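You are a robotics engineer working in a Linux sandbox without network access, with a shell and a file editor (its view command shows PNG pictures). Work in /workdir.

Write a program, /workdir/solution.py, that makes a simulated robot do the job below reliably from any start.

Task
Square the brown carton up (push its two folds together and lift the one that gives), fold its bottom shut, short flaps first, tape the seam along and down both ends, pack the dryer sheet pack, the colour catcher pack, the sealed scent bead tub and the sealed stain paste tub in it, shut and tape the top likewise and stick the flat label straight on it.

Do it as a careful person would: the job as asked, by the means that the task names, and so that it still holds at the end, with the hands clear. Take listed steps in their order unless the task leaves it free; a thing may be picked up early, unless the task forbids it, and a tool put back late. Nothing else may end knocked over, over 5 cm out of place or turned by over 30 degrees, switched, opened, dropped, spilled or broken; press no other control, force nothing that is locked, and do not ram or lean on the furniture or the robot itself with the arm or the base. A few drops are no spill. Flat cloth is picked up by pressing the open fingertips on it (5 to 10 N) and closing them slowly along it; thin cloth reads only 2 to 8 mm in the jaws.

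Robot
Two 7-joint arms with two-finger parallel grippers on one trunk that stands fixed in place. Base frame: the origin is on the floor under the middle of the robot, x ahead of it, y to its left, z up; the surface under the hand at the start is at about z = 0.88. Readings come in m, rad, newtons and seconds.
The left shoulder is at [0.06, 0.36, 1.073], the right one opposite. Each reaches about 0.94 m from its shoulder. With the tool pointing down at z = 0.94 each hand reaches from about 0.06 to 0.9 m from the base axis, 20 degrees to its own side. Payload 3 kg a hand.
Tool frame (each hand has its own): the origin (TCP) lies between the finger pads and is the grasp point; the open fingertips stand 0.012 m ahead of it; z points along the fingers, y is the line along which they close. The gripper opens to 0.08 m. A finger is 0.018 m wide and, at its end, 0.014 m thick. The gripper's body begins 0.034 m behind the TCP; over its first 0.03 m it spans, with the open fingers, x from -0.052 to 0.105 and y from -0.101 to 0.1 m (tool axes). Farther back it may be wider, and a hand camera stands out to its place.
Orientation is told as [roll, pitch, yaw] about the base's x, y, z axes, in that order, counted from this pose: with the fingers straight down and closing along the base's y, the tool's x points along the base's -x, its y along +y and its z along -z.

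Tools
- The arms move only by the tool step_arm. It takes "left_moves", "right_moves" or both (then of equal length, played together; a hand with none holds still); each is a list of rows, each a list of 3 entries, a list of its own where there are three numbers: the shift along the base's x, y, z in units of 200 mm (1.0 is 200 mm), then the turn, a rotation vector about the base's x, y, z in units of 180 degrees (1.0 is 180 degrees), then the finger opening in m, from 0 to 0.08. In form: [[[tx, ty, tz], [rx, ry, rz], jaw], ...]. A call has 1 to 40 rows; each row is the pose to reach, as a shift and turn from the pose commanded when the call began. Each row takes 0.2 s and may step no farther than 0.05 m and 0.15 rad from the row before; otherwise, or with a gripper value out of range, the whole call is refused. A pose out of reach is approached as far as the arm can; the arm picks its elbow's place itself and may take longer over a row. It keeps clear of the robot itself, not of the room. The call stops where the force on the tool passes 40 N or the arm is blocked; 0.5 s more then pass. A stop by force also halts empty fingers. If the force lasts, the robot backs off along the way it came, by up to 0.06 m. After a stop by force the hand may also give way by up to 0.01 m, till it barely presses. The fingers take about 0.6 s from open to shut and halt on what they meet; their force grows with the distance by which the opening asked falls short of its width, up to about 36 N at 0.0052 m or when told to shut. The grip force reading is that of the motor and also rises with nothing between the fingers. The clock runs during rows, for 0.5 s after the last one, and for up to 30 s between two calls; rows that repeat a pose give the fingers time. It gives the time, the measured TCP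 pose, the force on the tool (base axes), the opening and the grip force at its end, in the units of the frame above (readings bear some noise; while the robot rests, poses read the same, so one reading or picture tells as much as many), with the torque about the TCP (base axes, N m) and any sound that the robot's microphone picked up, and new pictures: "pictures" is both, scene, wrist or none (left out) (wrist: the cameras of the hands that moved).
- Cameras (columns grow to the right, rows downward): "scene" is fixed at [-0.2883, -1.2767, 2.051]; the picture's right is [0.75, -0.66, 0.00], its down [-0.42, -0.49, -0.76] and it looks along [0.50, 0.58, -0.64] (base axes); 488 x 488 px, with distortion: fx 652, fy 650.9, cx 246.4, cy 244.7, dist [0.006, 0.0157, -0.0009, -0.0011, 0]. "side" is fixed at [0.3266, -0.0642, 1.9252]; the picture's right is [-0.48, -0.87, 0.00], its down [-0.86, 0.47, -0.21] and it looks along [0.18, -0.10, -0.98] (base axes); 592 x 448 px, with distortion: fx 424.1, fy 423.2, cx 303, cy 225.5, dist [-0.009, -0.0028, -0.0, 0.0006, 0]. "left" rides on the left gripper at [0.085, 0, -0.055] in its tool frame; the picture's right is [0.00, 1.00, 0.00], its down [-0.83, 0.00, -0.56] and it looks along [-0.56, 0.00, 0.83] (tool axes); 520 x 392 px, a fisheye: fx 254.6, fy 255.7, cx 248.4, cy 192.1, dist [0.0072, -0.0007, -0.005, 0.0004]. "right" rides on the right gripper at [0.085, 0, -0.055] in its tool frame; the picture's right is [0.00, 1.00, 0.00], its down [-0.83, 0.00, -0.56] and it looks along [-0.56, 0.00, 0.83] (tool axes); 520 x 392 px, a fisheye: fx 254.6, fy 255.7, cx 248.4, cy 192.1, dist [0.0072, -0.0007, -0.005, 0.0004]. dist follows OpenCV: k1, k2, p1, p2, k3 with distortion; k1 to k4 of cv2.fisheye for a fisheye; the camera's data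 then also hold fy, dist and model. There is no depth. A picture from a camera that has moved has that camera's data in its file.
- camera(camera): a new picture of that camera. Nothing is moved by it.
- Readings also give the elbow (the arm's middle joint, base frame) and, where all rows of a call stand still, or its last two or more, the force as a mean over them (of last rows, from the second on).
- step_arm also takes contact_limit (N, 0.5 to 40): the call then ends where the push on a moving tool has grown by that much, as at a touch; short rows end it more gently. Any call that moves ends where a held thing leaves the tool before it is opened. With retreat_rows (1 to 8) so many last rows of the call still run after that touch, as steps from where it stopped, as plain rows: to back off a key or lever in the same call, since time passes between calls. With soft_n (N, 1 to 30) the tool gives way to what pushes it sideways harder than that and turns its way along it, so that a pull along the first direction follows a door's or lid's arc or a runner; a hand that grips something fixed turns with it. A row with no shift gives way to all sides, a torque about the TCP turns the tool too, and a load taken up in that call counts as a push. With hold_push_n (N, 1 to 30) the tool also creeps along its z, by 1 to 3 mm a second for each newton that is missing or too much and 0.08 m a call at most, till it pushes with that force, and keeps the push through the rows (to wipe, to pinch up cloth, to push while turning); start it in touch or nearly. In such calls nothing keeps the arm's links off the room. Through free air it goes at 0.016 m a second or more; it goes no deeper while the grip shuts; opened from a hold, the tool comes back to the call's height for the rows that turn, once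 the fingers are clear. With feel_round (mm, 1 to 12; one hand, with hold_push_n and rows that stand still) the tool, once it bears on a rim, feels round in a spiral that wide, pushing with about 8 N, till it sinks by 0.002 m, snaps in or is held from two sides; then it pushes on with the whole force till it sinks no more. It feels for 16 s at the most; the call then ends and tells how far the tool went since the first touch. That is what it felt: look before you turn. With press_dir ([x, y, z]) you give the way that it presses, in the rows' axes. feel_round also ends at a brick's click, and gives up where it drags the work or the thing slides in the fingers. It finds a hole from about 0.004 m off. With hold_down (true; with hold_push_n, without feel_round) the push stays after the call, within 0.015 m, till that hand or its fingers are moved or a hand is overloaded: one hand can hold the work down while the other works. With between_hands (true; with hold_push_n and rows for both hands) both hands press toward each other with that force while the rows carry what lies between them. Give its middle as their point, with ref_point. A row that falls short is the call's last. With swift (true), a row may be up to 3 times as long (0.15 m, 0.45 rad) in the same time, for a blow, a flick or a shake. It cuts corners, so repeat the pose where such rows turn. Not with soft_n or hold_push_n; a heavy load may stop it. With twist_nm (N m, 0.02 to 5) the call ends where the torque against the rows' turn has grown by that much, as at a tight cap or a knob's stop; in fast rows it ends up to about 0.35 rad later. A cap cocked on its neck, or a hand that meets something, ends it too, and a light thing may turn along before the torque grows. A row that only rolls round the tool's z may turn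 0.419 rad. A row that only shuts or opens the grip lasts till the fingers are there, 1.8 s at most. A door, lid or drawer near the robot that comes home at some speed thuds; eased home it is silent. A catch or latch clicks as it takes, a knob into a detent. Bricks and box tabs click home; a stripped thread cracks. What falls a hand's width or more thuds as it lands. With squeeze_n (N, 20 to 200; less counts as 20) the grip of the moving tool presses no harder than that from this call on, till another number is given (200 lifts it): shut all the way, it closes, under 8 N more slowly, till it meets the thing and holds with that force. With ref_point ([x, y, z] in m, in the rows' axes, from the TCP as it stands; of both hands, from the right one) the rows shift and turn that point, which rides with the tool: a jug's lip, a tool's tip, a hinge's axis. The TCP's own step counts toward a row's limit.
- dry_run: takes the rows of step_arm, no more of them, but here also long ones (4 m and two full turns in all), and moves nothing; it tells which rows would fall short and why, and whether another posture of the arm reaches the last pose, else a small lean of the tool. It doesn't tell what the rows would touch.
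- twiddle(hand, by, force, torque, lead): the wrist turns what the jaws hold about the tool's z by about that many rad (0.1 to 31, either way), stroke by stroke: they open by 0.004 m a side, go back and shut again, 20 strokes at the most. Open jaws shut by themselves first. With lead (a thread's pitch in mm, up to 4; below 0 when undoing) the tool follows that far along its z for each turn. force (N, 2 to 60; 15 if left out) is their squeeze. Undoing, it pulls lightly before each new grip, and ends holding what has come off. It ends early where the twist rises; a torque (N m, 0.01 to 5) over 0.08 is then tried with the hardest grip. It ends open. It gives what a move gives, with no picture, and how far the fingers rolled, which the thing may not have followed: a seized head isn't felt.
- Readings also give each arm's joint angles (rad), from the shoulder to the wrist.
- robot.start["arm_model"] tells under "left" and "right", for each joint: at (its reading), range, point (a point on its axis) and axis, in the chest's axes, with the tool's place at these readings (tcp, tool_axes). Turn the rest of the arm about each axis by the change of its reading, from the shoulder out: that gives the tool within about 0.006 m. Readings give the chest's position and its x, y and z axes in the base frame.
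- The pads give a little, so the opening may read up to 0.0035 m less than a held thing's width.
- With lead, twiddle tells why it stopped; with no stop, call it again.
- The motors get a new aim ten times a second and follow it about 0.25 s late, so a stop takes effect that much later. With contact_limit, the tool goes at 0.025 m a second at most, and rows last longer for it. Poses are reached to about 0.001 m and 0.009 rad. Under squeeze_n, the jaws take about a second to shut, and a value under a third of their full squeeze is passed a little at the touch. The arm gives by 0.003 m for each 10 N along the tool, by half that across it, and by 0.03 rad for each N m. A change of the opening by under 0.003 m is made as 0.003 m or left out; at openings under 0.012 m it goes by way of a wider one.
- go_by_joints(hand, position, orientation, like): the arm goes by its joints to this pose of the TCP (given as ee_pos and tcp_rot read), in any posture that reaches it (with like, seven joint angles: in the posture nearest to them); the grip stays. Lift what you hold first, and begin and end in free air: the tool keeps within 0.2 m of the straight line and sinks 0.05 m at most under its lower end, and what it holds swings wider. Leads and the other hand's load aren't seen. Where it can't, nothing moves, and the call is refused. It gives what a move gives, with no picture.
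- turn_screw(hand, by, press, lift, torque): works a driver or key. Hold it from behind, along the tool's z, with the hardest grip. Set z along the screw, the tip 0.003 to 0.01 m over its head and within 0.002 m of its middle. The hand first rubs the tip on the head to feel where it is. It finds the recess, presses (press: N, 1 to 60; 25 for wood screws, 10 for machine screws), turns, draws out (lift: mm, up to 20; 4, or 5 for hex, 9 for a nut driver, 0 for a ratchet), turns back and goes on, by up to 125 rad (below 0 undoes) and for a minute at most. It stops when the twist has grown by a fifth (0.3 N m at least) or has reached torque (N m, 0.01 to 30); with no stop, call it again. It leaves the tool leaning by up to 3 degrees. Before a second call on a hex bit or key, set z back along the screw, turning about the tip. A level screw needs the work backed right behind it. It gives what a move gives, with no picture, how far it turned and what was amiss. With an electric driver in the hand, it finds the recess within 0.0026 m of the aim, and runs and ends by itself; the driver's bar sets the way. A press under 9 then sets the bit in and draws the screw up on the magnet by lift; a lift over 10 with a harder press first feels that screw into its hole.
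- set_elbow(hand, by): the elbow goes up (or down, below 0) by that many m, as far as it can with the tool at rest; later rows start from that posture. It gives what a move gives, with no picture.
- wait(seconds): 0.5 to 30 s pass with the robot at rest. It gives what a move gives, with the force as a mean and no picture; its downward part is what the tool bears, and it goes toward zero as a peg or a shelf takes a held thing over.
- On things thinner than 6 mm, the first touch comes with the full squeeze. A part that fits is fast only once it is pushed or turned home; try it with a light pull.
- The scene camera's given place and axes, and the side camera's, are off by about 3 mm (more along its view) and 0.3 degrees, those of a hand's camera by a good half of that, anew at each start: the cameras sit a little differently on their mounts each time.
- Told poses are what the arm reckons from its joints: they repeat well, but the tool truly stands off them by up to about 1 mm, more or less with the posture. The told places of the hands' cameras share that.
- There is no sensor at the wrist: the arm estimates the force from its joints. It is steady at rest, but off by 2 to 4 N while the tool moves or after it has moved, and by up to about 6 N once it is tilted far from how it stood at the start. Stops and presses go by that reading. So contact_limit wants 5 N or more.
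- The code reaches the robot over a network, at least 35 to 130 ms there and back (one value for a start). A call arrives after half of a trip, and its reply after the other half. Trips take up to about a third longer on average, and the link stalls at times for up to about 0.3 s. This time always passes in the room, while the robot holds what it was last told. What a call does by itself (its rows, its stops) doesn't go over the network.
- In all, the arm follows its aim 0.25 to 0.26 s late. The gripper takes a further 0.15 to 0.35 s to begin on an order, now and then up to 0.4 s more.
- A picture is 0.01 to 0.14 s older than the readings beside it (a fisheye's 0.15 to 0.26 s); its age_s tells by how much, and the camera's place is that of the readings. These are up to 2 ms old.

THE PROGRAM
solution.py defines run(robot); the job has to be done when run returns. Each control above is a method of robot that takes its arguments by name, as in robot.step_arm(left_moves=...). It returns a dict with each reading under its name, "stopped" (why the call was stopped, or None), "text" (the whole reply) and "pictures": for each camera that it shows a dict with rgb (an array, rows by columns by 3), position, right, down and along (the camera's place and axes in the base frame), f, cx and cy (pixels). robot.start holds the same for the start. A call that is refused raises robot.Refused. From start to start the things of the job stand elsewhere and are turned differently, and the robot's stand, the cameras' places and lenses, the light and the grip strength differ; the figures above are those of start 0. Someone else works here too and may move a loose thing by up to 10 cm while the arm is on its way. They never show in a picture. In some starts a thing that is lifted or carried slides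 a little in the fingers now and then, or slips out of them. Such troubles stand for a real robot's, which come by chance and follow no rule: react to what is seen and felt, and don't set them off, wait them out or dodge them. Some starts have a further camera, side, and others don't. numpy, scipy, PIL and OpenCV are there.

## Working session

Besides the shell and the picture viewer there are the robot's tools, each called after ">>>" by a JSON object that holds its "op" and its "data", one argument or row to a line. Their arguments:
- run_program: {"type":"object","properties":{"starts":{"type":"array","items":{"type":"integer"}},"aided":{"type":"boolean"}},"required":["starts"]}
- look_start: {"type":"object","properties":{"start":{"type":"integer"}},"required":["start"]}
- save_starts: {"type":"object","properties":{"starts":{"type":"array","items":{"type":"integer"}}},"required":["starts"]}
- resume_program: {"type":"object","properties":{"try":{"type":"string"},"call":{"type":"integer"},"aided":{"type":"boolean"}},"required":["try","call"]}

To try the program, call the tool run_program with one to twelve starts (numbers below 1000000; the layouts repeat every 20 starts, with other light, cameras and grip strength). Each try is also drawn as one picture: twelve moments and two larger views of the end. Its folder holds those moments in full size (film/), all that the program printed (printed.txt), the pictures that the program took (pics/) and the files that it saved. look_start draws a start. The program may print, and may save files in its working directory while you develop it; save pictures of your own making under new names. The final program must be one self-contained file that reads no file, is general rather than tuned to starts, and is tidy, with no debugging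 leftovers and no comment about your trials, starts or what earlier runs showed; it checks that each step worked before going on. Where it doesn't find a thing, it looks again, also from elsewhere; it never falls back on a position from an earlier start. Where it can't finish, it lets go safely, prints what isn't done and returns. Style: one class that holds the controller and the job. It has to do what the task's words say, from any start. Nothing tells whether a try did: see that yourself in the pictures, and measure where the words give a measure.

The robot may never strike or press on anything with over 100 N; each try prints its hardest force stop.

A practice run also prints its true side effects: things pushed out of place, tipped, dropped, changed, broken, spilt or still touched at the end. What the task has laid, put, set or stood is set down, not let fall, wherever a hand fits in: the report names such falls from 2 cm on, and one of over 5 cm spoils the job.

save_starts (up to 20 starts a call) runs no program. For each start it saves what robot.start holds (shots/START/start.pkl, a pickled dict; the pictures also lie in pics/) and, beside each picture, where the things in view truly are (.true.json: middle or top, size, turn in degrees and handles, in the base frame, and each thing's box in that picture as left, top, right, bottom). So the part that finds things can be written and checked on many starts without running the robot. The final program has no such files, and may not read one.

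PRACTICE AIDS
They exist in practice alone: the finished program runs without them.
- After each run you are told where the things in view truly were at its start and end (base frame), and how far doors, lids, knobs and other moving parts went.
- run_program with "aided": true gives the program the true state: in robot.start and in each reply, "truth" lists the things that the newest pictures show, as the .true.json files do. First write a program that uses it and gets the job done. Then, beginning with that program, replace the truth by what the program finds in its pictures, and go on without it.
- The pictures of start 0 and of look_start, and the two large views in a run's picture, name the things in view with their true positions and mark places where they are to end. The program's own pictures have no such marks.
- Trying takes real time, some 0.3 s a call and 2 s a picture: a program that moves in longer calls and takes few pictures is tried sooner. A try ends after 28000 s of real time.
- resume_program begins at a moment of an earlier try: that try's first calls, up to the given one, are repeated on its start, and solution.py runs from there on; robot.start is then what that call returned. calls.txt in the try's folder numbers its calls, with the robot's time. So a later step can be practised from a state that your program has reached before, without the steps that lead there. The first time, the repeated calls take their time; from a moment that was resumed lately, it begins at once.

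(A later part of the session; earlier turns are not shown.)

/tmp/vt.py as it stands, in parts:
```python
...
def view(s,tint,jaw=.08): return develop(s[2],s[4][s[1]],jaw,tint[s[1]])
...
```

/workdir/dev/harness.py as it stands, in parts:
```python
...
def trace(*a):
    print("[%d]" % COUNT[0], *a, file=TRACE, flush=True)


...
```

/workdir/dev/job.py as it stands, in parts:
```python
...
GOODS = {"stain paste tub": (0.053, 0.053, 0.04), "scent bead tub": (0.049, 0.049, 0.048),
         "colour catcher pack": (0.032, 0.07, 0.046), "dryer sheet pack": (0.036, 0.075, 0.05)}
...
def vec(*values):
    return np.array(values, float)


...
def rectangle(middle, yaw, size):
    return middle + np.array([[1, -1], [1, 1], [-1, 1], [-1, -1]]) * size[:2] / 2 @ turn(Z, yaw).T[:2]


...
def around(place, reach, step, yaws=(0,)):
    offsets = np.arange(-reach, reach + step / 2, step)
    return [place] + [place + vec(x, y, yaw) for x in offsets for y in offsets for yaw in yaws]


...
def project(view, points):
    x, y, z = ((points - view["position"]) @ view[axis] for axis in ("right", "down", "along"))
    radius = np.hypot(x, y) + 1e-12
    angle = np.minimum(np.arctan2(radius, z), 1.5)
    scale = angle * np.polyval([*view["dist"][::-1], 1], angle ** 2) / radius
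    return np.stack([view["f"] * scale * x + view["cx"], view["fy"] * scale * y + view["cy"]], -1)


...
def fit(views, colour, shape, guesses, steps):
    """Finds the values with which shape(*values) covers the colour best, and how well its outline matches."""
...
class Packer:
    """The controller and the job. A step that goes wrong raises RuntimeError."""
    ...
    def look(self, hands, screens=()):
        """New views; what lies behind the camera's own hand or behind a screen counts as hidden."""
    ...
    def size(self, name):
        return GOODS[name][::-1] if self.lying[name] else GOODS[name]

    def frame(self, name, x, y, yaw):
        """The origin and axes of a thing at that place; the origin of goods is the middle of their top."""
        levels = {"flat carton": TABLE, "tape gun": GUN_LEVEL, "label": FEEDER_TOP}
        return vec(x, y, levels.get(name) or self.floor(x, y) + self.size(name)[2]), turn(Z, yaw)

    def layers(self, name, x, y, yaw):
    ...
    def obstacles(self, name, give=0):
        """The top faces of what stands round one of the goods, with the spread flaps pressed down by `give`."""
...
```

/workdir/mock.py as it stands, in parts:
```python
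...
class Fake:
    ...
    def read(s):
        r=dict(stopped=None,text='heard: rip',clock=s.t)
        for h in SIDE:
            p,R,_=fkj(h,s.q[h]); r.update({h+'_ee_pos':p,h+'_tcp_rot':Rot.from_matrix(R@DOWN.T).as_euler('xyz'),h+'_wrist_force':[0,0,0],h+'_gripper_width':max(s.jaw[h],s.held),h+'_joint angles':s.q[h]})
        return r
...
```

>>> {"op": "run_program", "data": {
  "starts": [53],
  "aided": true
}}

```text
start 53: the program ran to its end; ended at 115 s after 63 calls; force stops 0; side effects: none; picture: runs/077_start53/film.png
truly, at the start (base frame, m): brown carton middle [0.504, -0.136, 0.882], turned -95.0 degrees; dryer sheet pack middle [0.511, 0.178, 0.917], turned -90.0 degrees; brown carton inside top [0.465, -0.132, 0.976], turned -95.0 degrees; colour catcher pack middle [0.511, 0.068, 0.915], turned -90.0 degrees; sealed scent bead tub middle [0.431, 0.178, 0.916], turned -90.0 degrees; sealed stain paste tub middle [0.431, 0.068, 0.912], turned -90.0 degrees; flat label middle [0.631, 0.123, 0.967], turned -90.0 degrees; brown carton back top flap middle [0.58, -0.328, 0.892], turned to 0.0 degrees (shut 90.0, open 0.0); brown carton right top flap middle [0.575, -0.34, 0.885], turned to -0.0 degrees (shut 90.0, open 0.0); carton leaflet middle [0.806, -0.216, 1.013], turned -90.0 degrees; brown carton back wall middle [0.487, -0.32, 0.892], turned to 178.0 degrees (shut 90.0, open 0.0); brown carton right wall middle [0.486, -0.333, 0.885], turned to 2.0 degrees (shut 90.0, open 0.0); brown carton front top flap middle [0.596, -0.144, 0.882], turned to 0.0 degrees (shut 90.0, open 0.0); brown carton left top flap middle [0.594, -0.131, 0.889], turned to 0.0 degrees (shut 90.0, open 0.0); brown carton back bottom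 flap middle [0.395, -0.311, 0.892], turned to 0.0 degrees (shut 90.0, open 0.0); brown carton right bottom flap middle [0.398, -0.324, 0.885], turned to -0.0 degrees (shut 90.0, open 0.0)
truly, at the end (base frame, m): brown carton middle [0.504, -0.136, 0.882], turned -95.0 degrees; dryer sheet pack middle [0.454, 0.192, 0.91], turned -112.0 degrees; brown carton inside top [0.465, -0.132, 0.976], turned -95.0 degrees; colour catcher pack middle [0.455, 0.045, 0.908], turned -72.0 degrees; sealed scent bead tub middle [0.532, -0.136, 0.915], turned -45.0 degrees; sealed stain paste tub middle [0.441, -0.136, 0.911], turned -58.0 degrees; flat label middle [0.631, 0.123, 0.967], turned -90.0 degrees; supplies work board middle [0.556, 0.123, 0.886], turned -90.0 degrees; label feeder middle [0.657, 0.123, 0.929], turned -90.0 degrees; brown carton left bottom flap middle [0.417, -0.115, 0.889], turned to 0.3 degrees (shut 90.0, open 0.0); red tape gun middle [0.558, -0.573, 0.921], turned -14.0 degrees; brown carton left wall middle [0.505, -0.123, 0.889], turned to 2.0 degrees (shut 90.0, open 0.0); brown carton front bottom flap middle [0.412, -0.127, 0.882], turned to 0.0 degrees (shut 90.0, open 0.0); tape gun work board middle [0.564, -0.575, 0.886], turned -104.0 degrees; brown carton left top flap middle [0.594, -0.131, 0.889], turned to 0.0 degrees (shut 90.0, open 0.0); brown carton back wall middle [0.487, -0.32, 0.892], turned to 178.0 degrees (shut 90.0, open 0.0)
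truly, parts that move: brown carton back top flap turns from 90 (shut) to 0 (open) degrees: 0 at the start, 0 to 0 on the way, 0 at the end; brown carton right top flap turns from 90 (shut) to 0 (open) degrees: -0 at the start, -0 to -0 on the way, -0 at the end; brown carton back wall turns from 90 (shut) to 0 (open) degrees: 178 at the start, 178 to 178 on the way, 178 at the end; brown carton right wall turns from 90 (shut) to 0 (open) degrees: 2 at the start, 2 to 2 on the way, 2 at the end; brown carton front top flap turns from 90 (shut) to 0 (open) degrees: 0 at the start, 0 to 0 on the way, 0 at the end; brown carton left top flap turns from 90 (shut) to 0 (open) degrees: 0 at the start, 0 to 0 on the way, 0 at the end; brown carton back bottom flap turns from 90 (shut) to 0 (open) degrees: 0 at the start, 0 to 0 on the way, 0 at the end; brown carton right bottom flap turns from 90 (shut) to 0 (open) degrees: -0 at the start, -0 to -0 on the way, -0 at the end
Done.
colour catcher pack [0.455, 0.045, 0.908] -72.0 90
dryer sheet pack [0.454, 0.192, 0.91] -112.0 90
```

```bash
cd /workdir; cp /tmp/s_tip.py dev/s_tip.py; cp /tmp/ly.py dev/ly.py
```

```text
(no output)
```

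>>> {"op": "run_program", "data": {
  "starts": [55,57,58],
  "aided": true
}}

```text
start 55: the program ran to its end; ended at 116 s after 63 calls; force stops 0; side effects: none; picture: runs/078_start55/film.png
truly, at the start (base frame, m): brown carton middle [0.585, -0.135, 0.882], turned -90.0 degrees; dryer sheet pack middle [0.57, 0.175, 0.917], turned -90.0 degrees; brown carton inside top [0.545, -0.135, 0.976], turned -90.0 degrees; colour catcher pack middle [0.57, 0.065, 0.915], turned -90.0 degrees; sealed scent bead tub middle [0.49, 0.175, 0.916], turned -90.0 degrees; sealed stain paste tub middle [0.49, 0.065, 0.912], turned -90.0 degrees; flat label middle [0.69, 0.12, 0.967], turned -90.0 degrees; brown carton left bottom flap middle [0.496, -0.122, 0.889], turned to 0.0 degrees (shut 90.0, open 0.0); brown carton front bottom flap middle [0.492, -0.135, 0.882], turned to 0.0 degrees (shut 90.0, open 0.0); brown carton left wall middle [0.585, -0.122, 0.889], turned to 2.0 degrees (shut 90.0, open 0.0); brown carton back bottom flap middle [0.493, -0.32, 0.892], turned to 0.0 degrees (shut 90.0, open 0.0); brown carton back wall middle [0.585, -0.32, 0.892], turned to 178.0 degrees (shut 90.0, open 0.0); brown carton right bottom flap middle [0.496, -0.332, 0.885], turned to -0.0 degrees (shut 90.0, open 0.0); label feeder middle [0.716, 0.12, 0.929], turned -90.0 degrees; brown carton right wall middle [0.585, -0.332, 0.885], turned to 2.0 degrees (shut 90.0, open 0.0); brown carton left top flap middle [0.674, -0.122, 0.889], turned to 0.0 degrees (shut 90.0, open 0.0)
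truly, at the end (base frame, m): brown carton middle [0.585, -0.135, 0.882], turned -90.0 degrees; dryer sheet pack middle [0.509, 0.181, 0.91], turned -91.0 degrees; brown carton inside top [0.545, -0.135, 0.976], turned -90.0 degrees; colour catcher pack middle [0.523, 0.051, 0.908], turned -71.0 degrees; sealed scent bead tub middle [0.591, -0.141, 0.915], turned -45.0 degrees; sealed stain paste tub middle [0.501, -0.141, 0.911], turned -61.0 degrees; flat label middle [0.69, 0.12, 0.967], turned -90.0 degrees; supplies work board middle [0.615, 0.12, 0.886], turned -90.0 degrees; label feeder middle [0.716, 0.12, 0.929], turned -90.0 degrees; brown carton left bottom flap middle [0.496, -0.122, 0.889], turned to 0.3 degrees (shut 90.0, open 0.0); brown carton left wall middle [0.585, -0.122, 0.889], turned to 2.0 degrees (shut 90.0, open 0.0); brown carton front bottom flap middle [0.492, -0.135, 0.882], turned to 0.0 degrees (shut 90.0, open 0.0); red tape gun middle [0.599, -0.549, 0.921], turned 0.0 degrees; brown carton left top flap middle [0.674, -0.122, 0.889], turned to 0.0 degrees (shut 90.0, open 0.0); tape gun work board middle [0.605, -0.55, 0.886], turned -90.0 degrees; brown carton back bottom flap middle [0.493, -0.32, 0.892], turned to 0.0 degrees (shut 90.0, open 0.0)
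truly, parts that move: brown carton left bottom flap turns from 90 (shut) to 0 (open) degrees: 0 at the start, 0 to 0.3 on the way, 0.3 at the end; brown carton front bottom flap turns from 90 (shut) to 0 (open) degrees: 0 at the start, 0 to 0 on the way, 0 at the end; brown carton left wall turns from 90 (shut) to 0 (open) degrees: 2 at the start, 2 to 2 on the way, 2 at the end; brown carton back bottom flap turns from 90 (shut) to 0 (open) degrees: 0 at the start, 0 to 0 on the way, 0 at the end; brown carton back wall turns from 90 (shut) to 0 (open) degrees: 178 at the start, 178 to 178 on the way, 178 at the end; brown carton right bottom flap turns from 90 (shut) to 0 (open) degrees: -0 at the start, -0 to -0 on the way, -0 at the end; brown carton right wall turns from 90 (shut) to 0 (open) degrees: 2 at the start, 2 to 2 on the way, 2 at the end; brown carton left top flap turns from 90 (shut) to 0 (open) degrees: 0 at the start, 0 to 0 on the way, 0 at the end
Done.
colour catcher pack [0.523, 0.051, 0.908] -71.0 90
dryer sheet pack [0.509, 0.181, 0.91] -91.0 90

start 57: the program ran to its end; ended at 108 s after 63 calls; force stops 0; side effects: none; picture: runs/078_start57/film.png
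truly, at the start (base frame, m): brown carton middle [0.543, -0.065, 0.882], turned -87.0 degrees; dryer sheet pack middle [0.57, 0.225, 0.917], turned -90.0 degrees; brown carton inside top [0.504, -0.067, 0.976], turned -87.0 degrees; colour catcher pack middle [0.57, 0.115, 0.915], turned -90.0 degrees; sealed scent bead tub middle [0.49, 0.225, 0.916], turned -90.0 degrees; sealed stain paste tub middle [0.49, 0.115, 0.912], turned -90.0 degrees; flat label middle [0.69, 0.17, 0.967], turned -90.0 degrees; brown carton left wall middle [0.543, -0.052, 0.889], turned to 2.0 degrees (shut 90.0, open 0.0); brown carton left bottom flap middle [0.454, -0.056, 0.889], turned to 0.0 degrees (shut 90.0, open 0.0); brown carton back wall middle [0.552, -0.25, 0.892], turned to 178.0 degrees (shut 90.0, open 0.0); brown carton front bottom flap middle [0.451, -0.069, 0.882], turned to 0.0 degrees (shut 90.0, open 0.0); brown carton back bottom flap middle [0.459, -0.254, 0.892], turned to 0.0 degrees (shut 90.0, open 0.0); brown carton left top flap middle [0.631, -0.048, 0.889], turned to 0.0 degrees (shut 90.0, open 0.0); brown carton front top flap middle [0.636, -0.061, 0.882], turned to 0.0 degrees (shut 90.0, open 0.0); brown carton back top flap middle [0.644, -0.245, 0.892], turned to 0.0 degrees (shut 90.0, open 0.0); supplies work board middle [0.615, 0.17, 0.886], turned -90.0 degrees
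truly, at the end (base frame, m): brown carton middle [0.543, -0.065, 0.882], turned -87.0 degrees; dryer sheet pack middle [0.524, 0.221, 0.91], turned -83.0 degrees; brown carton inside top [0.504, -0.067, 0.976], turned -87.0 degrees; colour catcher pack middle [0.607, 0.108, 0.908], turned -89.0 degrees; sealed scent bead tub middle [0.592, -0.09, 0.916], turned -45.0 degrees; sealed stain paste tub middle [0.501, -0.09, 0.912], turned -60.0 degrees; flat label middle [0.69, 0.17, 0.967], turned -90.0 degrees; supplies work board middle [0.615, 0.17, 0.886], turned -90.0 degrees; label feeder middle [0.716, 0.17, 0.929], turned -90.0 degrees; brown carton left wall middle [0.543, -0.052, 0.889], turned to 2.0 degrees (shut 90.0, open 0.0); brown carton left bottom flap middle [0.454, -0.056, 0.889], turned to 0.0 degrees (shut 90.0, open 0.0); brown carton left top flap middle [0.631, -0.048, 0.889], turned to 0.0 degrees (shut 90.0, open 0.0); brown carton front bottom flap middle [0.451, -0.069, 0.882], turned to 0.0 degrees (shut 90.0, open 0.0); brown carton front top flap middle [0.636, -0.061, 0.882], turned to 0.0 degrees (shut 90.0, open 0.0); red tape gun middle [0.594, -0.52, 0.921], turned 3.0 degrees; tape gun work board middle [0.601, -0.52, 0.886], turned -87.0 degrees
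truly, parts that move: brown carton left wall turns from 90 (shut) to 0 (open) degrees: 2 at the start, 2 to 2 on the way, 2 at the end; brown carton left bottom flap turns from 90 (shut) to 0 (open) degrees: 0 at the start, 0 to 0 on the way, 0 at the end; brown carton back wall turns from 90 (shut) to 0 (open) degrees: 178 at the start, 178 to 178 on the way, 178 at the end; brown carton front bottom flap turns from 90 (shut) to 0 (open) degrees: 0 at the start, 0 to 0 on the way, 0 at the end; brown carton back bottom flap turns from 90 (shut) to 0 (open) degrees: 0 at the start, 0 to 0 on the way, 0 at the end; brown carton left top flap turns from 90 (shut) to 0 (open) degrees: 0 at the start, 0 to 0 on the way, 0 at the end; brown carton front top flap turns from 90 (shut) to 0 (open) degrees: 0 at the start, 0 to 0 on the way, 0 at the end; brown carton back top flap turns from 90 (shut) to 0 (open) degrees: 0 at the start, 0 to 0 on the way, 0 at the end
Done.
colour catcher pack [0.508, 0.109, 0.908] -90.0 90
dryer sheet pack [0.524, 0.221, 0.91] -83.0 90

start 58: the program ran to its end; ended at 112 s after 63 calls; force stops 0; side effects: none; picture: runs/078_start58/film.png
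truly, at the start (base frame, m): brown carton middle [0.485, -0.085, 0.882], turned -90.0 degrees; dryer sheet pack middle [0.47, 0.225, 0.917], turned -90.0 degrees; brown carton inside top [0.445, -0.085, 0.976], turned -90.0 degrees; colour catcher pack middle [0.47, 0.115, 0.915], turned -90.0 degrees; sealed scent bead tub middle [0.39, 0.225, 0.916], turned -90.0 degrees; sealed stain paste tub middle [0.39, 0.115, 0.912], turned -90.0 degrees; flat label middle [0.59, 0.17, 0.967], turned -90.0 degrees; brown carton back top flap middle [0.578, -0.27, 0.892], turned to 0.0 degrees (shut 90.0, open 0.0); carton leaflet middle [0.756, -0.166, 1.013], turned -90.0 degrees; brown carton left top flap middle [0.574, -0.072, 0.889], turned to 0.0 degrees (shut 90.0, open 0.0); brown carton back wall middle [0.485, -0.27, 0.892], turned to 178.0 degrees (shut 90.0, open 0.0); brown carton front top flap middle [0.578, -0.085, 0.882], turned to 0.0 degrees (shut 90.0, open 0.0); brown carton left wall middle [0.485, -0.072, 0.889], turned to 2.0 degrees (shut 90.0, open 0.0); label feeder middle [0.616, 0.17, 0.929], turned -90.0 degrees; brown carton back bottom flap middle [0.392, -0.27, 0.892], turned to 0.0 degrees (shut 90.0, open 0.0); brown carton left bottom flap middle [0.396, -0.072, 0.889], turned to 0.0 degrees (shut 90.0, open 0.0)
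truly, at the end (base frame, m): brown carton middle [0.485, -0.085, 0.882], turned -90.0 degrees; dryer sheet pack middle [0.423, 0.236, 0.91], turned -94.0 degrees; brown carton inside top [0.445, -0.085, 0.976], turned -90.0 degrees; colour catcher pack middle [0.422, 0.112, 0.908], turned -80.0 degrees; sealed scent bead tub middle [0.492, -0.089, 0.915], turned -60.0 degrees; sealed stain paste tub middle [0.402, -0.088, 0.911], turned -44.0 degrees; flat label middle [0.59, 0.17, 0.967], turned -90.0 degrees; supplies work board middle [0.515, 0.17, 0.886], turned -90.0 degrees; label feeder middle [0.616, 0.17, 0.929], turned -90.0 degrees; red tape gun middle [0.499, -0.5, 0.921], turned 0.0 degrees; brown carton left bottom flap middle [0.396, -0.072, 0.889], turned to 0.3 degrees (shut 90.0, open 0.0); brown carton left wall middle [0.485, -0.072, 0.889], turned to 2.0 degrees (shut 90.0, open 0.0); tape gun work board middle [0.505, -0.5, 0.886], turned -90.0 degrees; brown carton front bottom flap middle [0.392, -0.085, 0.882], turned to 0.0 degrees (shut 90.0, open 0.0); brown carton left top flap middle [0.574, -0.072, 0.889], turned to 0.0 degrees (shut 90.0, open 0.0); weighing tray middle [0.63, 0.52, 0.886], turned -90.0 degrees
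truly, parts that move: brown carton back top flap turns from 90 (shut) to 0 (open) degrees: 0 at the start, 0 to 0 on the way, 0 at the end; brown carton left top flap turns from 90 (shut) to 0 (open) degrees: 0 at the start, 0 to 0 on the way, 0 at the end; brown carton back wall turns from 90 (shut) to 0 (open) degrees: 178 at the start, 178 to 178 on the way, 178 at the end; brown carton front top flap turns from 90 (shut) to 0 (open) degrees: 0 at the start, 0 to 0 on the way, 0 at the end; brown carton left wall turns from 90 (shut) to 0 (open) degrees: 2 at the start, 2 to 2 on the way, 2 at the end; brown carton back bottom flap turns from 90 (shut) to 0 (open) degrees: 0 at the start, 0 to 0 on the way, 0 at the end; brown carton left bottom flap turns from 90 (shut) to 0 (open) degrees: 0 at the start, 0 to 0.3 on the way, 0.3 at the end; brown carton front bottom flap turns from 90 (shut) to 0 (open) degrees: 0 at the start, 0 to 0 on the way, 0 at the end
Done.
colour catcher pack [0.422, 0.112, 0.908] -80.0 90
dryer sheet pack [0.423, 0.236, 0.91] -94.0 90
```

```bash
cd /workdir; cat > dev/lydata.py <<'EOF'
import sys,pickle,re,glob,numpy as np,cv2
sys.path.insert(0,'/workdir/dev')
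import job
from job import *
def load():
    out=[]
    for d in sorted(glob.glob('/workdir/runs/07[478]_*'))+['/workdir/runs/073_start30']:
        S=pickle.load(open(d+'/shots.pkl','rb')); st=pickle.load(open(d+'/states.pkl','rb')); st=st[max(st)]
        if '073' in d: todo=[(k,'dryer sheet pack',j) for j,k in zip((0,0,0,0,4,4),(72,73,74,75,98,100))]; k0=60
        else:
            k0=int(re.search(r'VIEWS (\d+)',open(d+'/trace.txt').read()).group(1))
            names=list(GOODS) if '074' in d else list(GOODS)[2:]
            todo=[(k0+1+4*i+j if j<4 else k0,n,j) for i,n in enumerate(names) for j in range(5)]
        for k,name,j in todo:
            TT={}
            for s in S[:k+1]: TT.update(s[3])
            tr={n:[v for kk,v in TT.items() if kk.endswith(n)][0] for n in GOODS}
            out.append(dict(run=d[-11:],name=name,j=j,shot=S[k],tr=tr,st=st))
    return out
def packer(e):
    import copy
    c=Packer.__new__(Packer); c.__dict__.update(copy.deepcopy(e['st'])); c.lying=dict.fromkeys(GOODS,False)
    for n,t in e['tr'].items(): c.places[n]=vec(*t['centre'][:2],t['yaw']+90); c.lying[n]=t['tilt']>45
    tag,hand,pic,T,poses=e['shot']
    c.picture=lambda h:pic; c.measured=lambda h:poses[h]; c.now={hand+'_gripper_width':0.075}
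    return c,hand
if __name__=='__main__':
    D=load(); pickle.dump(D,open('/tmp/lydata.pkl','wb'))
    ims=[]
    for e in D:
        if 'pack' in e['name'] and e['tr'][e['name']]['tilt']>60 and e['j'] in (0,) and len(ims)<12:
            c,hand=packer(e); v=c.look([hand])[0]
            u,w=project(v,vec(*e['tr'][e['name']]['centre'])).astype(int)
            ims.append(cv2.resize(np.pad(v['rgb'],((60,60),(60,60),(0,0)))[w:w+120,u:u+120],(180,180)))
    cv2.imwrite('/workdir/v/m.png',np.vstack([np.hstack(ims[:6]),np.hstack(ims[6:])])[...,::-1])
EOF
python3 dev/lydata.py
```

```text
(no output)
```

View /workdir/v/m.png

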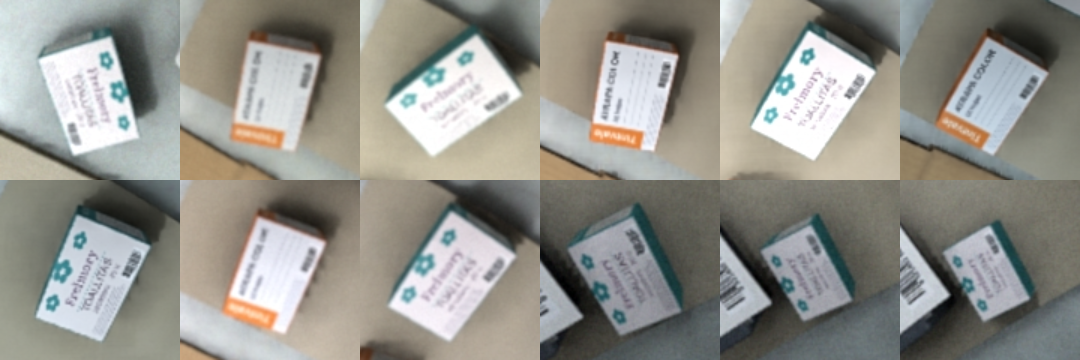

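```bash
cd /workdir; cat > /tmp/ly2.py <<'EOF'
import sys; sys.path.insert(0,'dev')
from lydata import *
from multiprocessing import Pool
D=pickle.load(open('/tmp/lydata.pkl','rb'))
plain=job.evidence
def ev(view,colour):
    if not colour.startswith('B'): return plain(view,colour)
    k,sig,off,sc=eval(colour[1:])
    light=cv2.GaussianBlur(view["rgb"].astype(np.float32), (0, 0), 0.6).max(2)
    light=cv2.morphologyEx(light,cv2.MORPH_CLOSE,np.ones((k,k)))
    seen=np.clip((light/(cv2.GaussianBlur(light,(0,0),sig)+1)-off)/sc,-1,1)
    return (cv2.GaussianBlur(seen, (0, 0), 1.5) * view["clear"]).astype(np.float32)
job.evidence=ev
def case(a):
    e,colour,ring=a
    c,hand=packer(e); name=e['name']; true=c.places[name].copy()
    views=c.look([hand],c.obstacles(name))
    def shape(x,y,yaw):
        o,_=c.frame(name,x,y,yaw); s=vec(*c.size(name)[:2])
        if 'tub' in name: return c.layers(name,x,y,yaw)
        return [(1,[rectangle(o,yaw,s)])]+([(0,[rectangle(o,yaw,s-0.02)])] if ring else [])
    p,m=fit(views,colour or name,shape,around(vec(true[0]+0.033,true[1]-0.021,0),0.1,0.02,(0,-45,45,90)),(0.0067,0.0067,5))
    er=p-true
    return m,1000*np.hypot(*er[:2]),(er[2]+90)%180-90
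if __name__=='__main__':
  for kind,colour,ring in eval(sys.argv[1]):
    E=[e for e in D if kind in e['name'] and e['tr'][e['name']]['tilt']>60 and e['j'] in eval(sys.argv[2])]
    with Pool(2) as p: R=p.map(case,[(e,colour,ring) for e in E])
    print(kind,colour,ring)
    for j in eval(sys.argv[2]): print('  ',j,' '.join('%.2f/%.0f/%.0f'%r for e,r in zip(E,R) if e['j']==j))
EOF
time python3 /tmp/ly2.py "[('pack','not dark',1),('pack','B(7,20,1.06,0.1)',0),('tub','',0)]" "(0,1,2,4)"
```

```text
pack not dark 1
   0 0.11/96/47 0.23/70/-18 0.20/75/22 0.18/16/89 0.15/98/1 0.15/31/9 0.17/88/84 0.14/80/80 0.18/82/-87 0.41/3/1 0.41/4/1 0.42/1/0 0.21/17/-79
   1 0.15/18/-90 0.37/1/-0 0.17/92/-66 0.35/1/-0 0.19/96/0 0.18/84/-0 0.18/81/-7 0.15/93/81 0.19/76/4
   2 0.13/54/-83 0.14/65/70 0.18/57/23 0.34/1/-1 0.20/91/1 0.28/48/89 0.20/64/83 0.19/101/-9 0.20/104/4
   4 0.08/122/-47 0.21/76/-16 0.15/112/23 0.33/3/-1 0.12/101/-89 0.22/80/1 0.13/33/0 0.17/87/78 0.13/104/-86 0.43/2/-0 0.38/4/-2
pack B(7,20,1.06,0.1) 0
   0 0.66/1/-1 0.71/0/-1 0.71/1/-0 0.69/1/0 0.74/0/-0 0.75/1/1 0.75/2/0 0.72/0/-2 0.72/1/2 0.73/2/1 0.74/3/-0 0.75/1/-0 0.70/2/1
   1 0.67/1/1 0.69/1/1 0.67/0/-0 0.70/1/-0 0.65/1/0 0.67/1/0 0.73/1/-0 0.58/1/0 0.67/0/-0
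   2 0.59/2/1 0.61/1/1 0.32/88/22 0.66/0/-0 0.62/1/0 0.66/3/1 0.70/2/0 0.55/1/-1 0.60/2/-1
   4 0.34/121/40 0.68/1/2 0.71/1/0 0.71/2/-1 0.68/1/-1 0.71/2/-1 0.71/1/1 0.73/2/0 0.66/2/2 0.73/2/-0 0.72/4/1
tub  0
   0 0.60/3/81 0.66/0/-5 0.63/4/-88 0.39/8/61 0.61/2/-5 0.63/1/-1 0.65/2/-1 0.51/3/-3 0.64/1/-2
   1 0.62/5/87 0.68/1/-1 0.55/5/83 0.63/0/-3 0.63/2/-1 0.31/7/44 0.60/1/-1 0.52/2/-4 0.65/0/-4
   2 0.65/1/-2 0.66/1/-6 0.55/5/-89 0.62/1/-5 0.59/1/1 0.45/5/83 0.62/1/0 0.51/1/-2 0.57/2/-6
   4 0.64/2/1 0.44/2/83 0.59/6/82 0.56/1/-5 0.56/0/-6 0.61/2/1 0.57/2/-5 0.57/2/-3 0.57/0/-4
real	0m19.637s
user	0m35.087s
sys	0m0.570s
```

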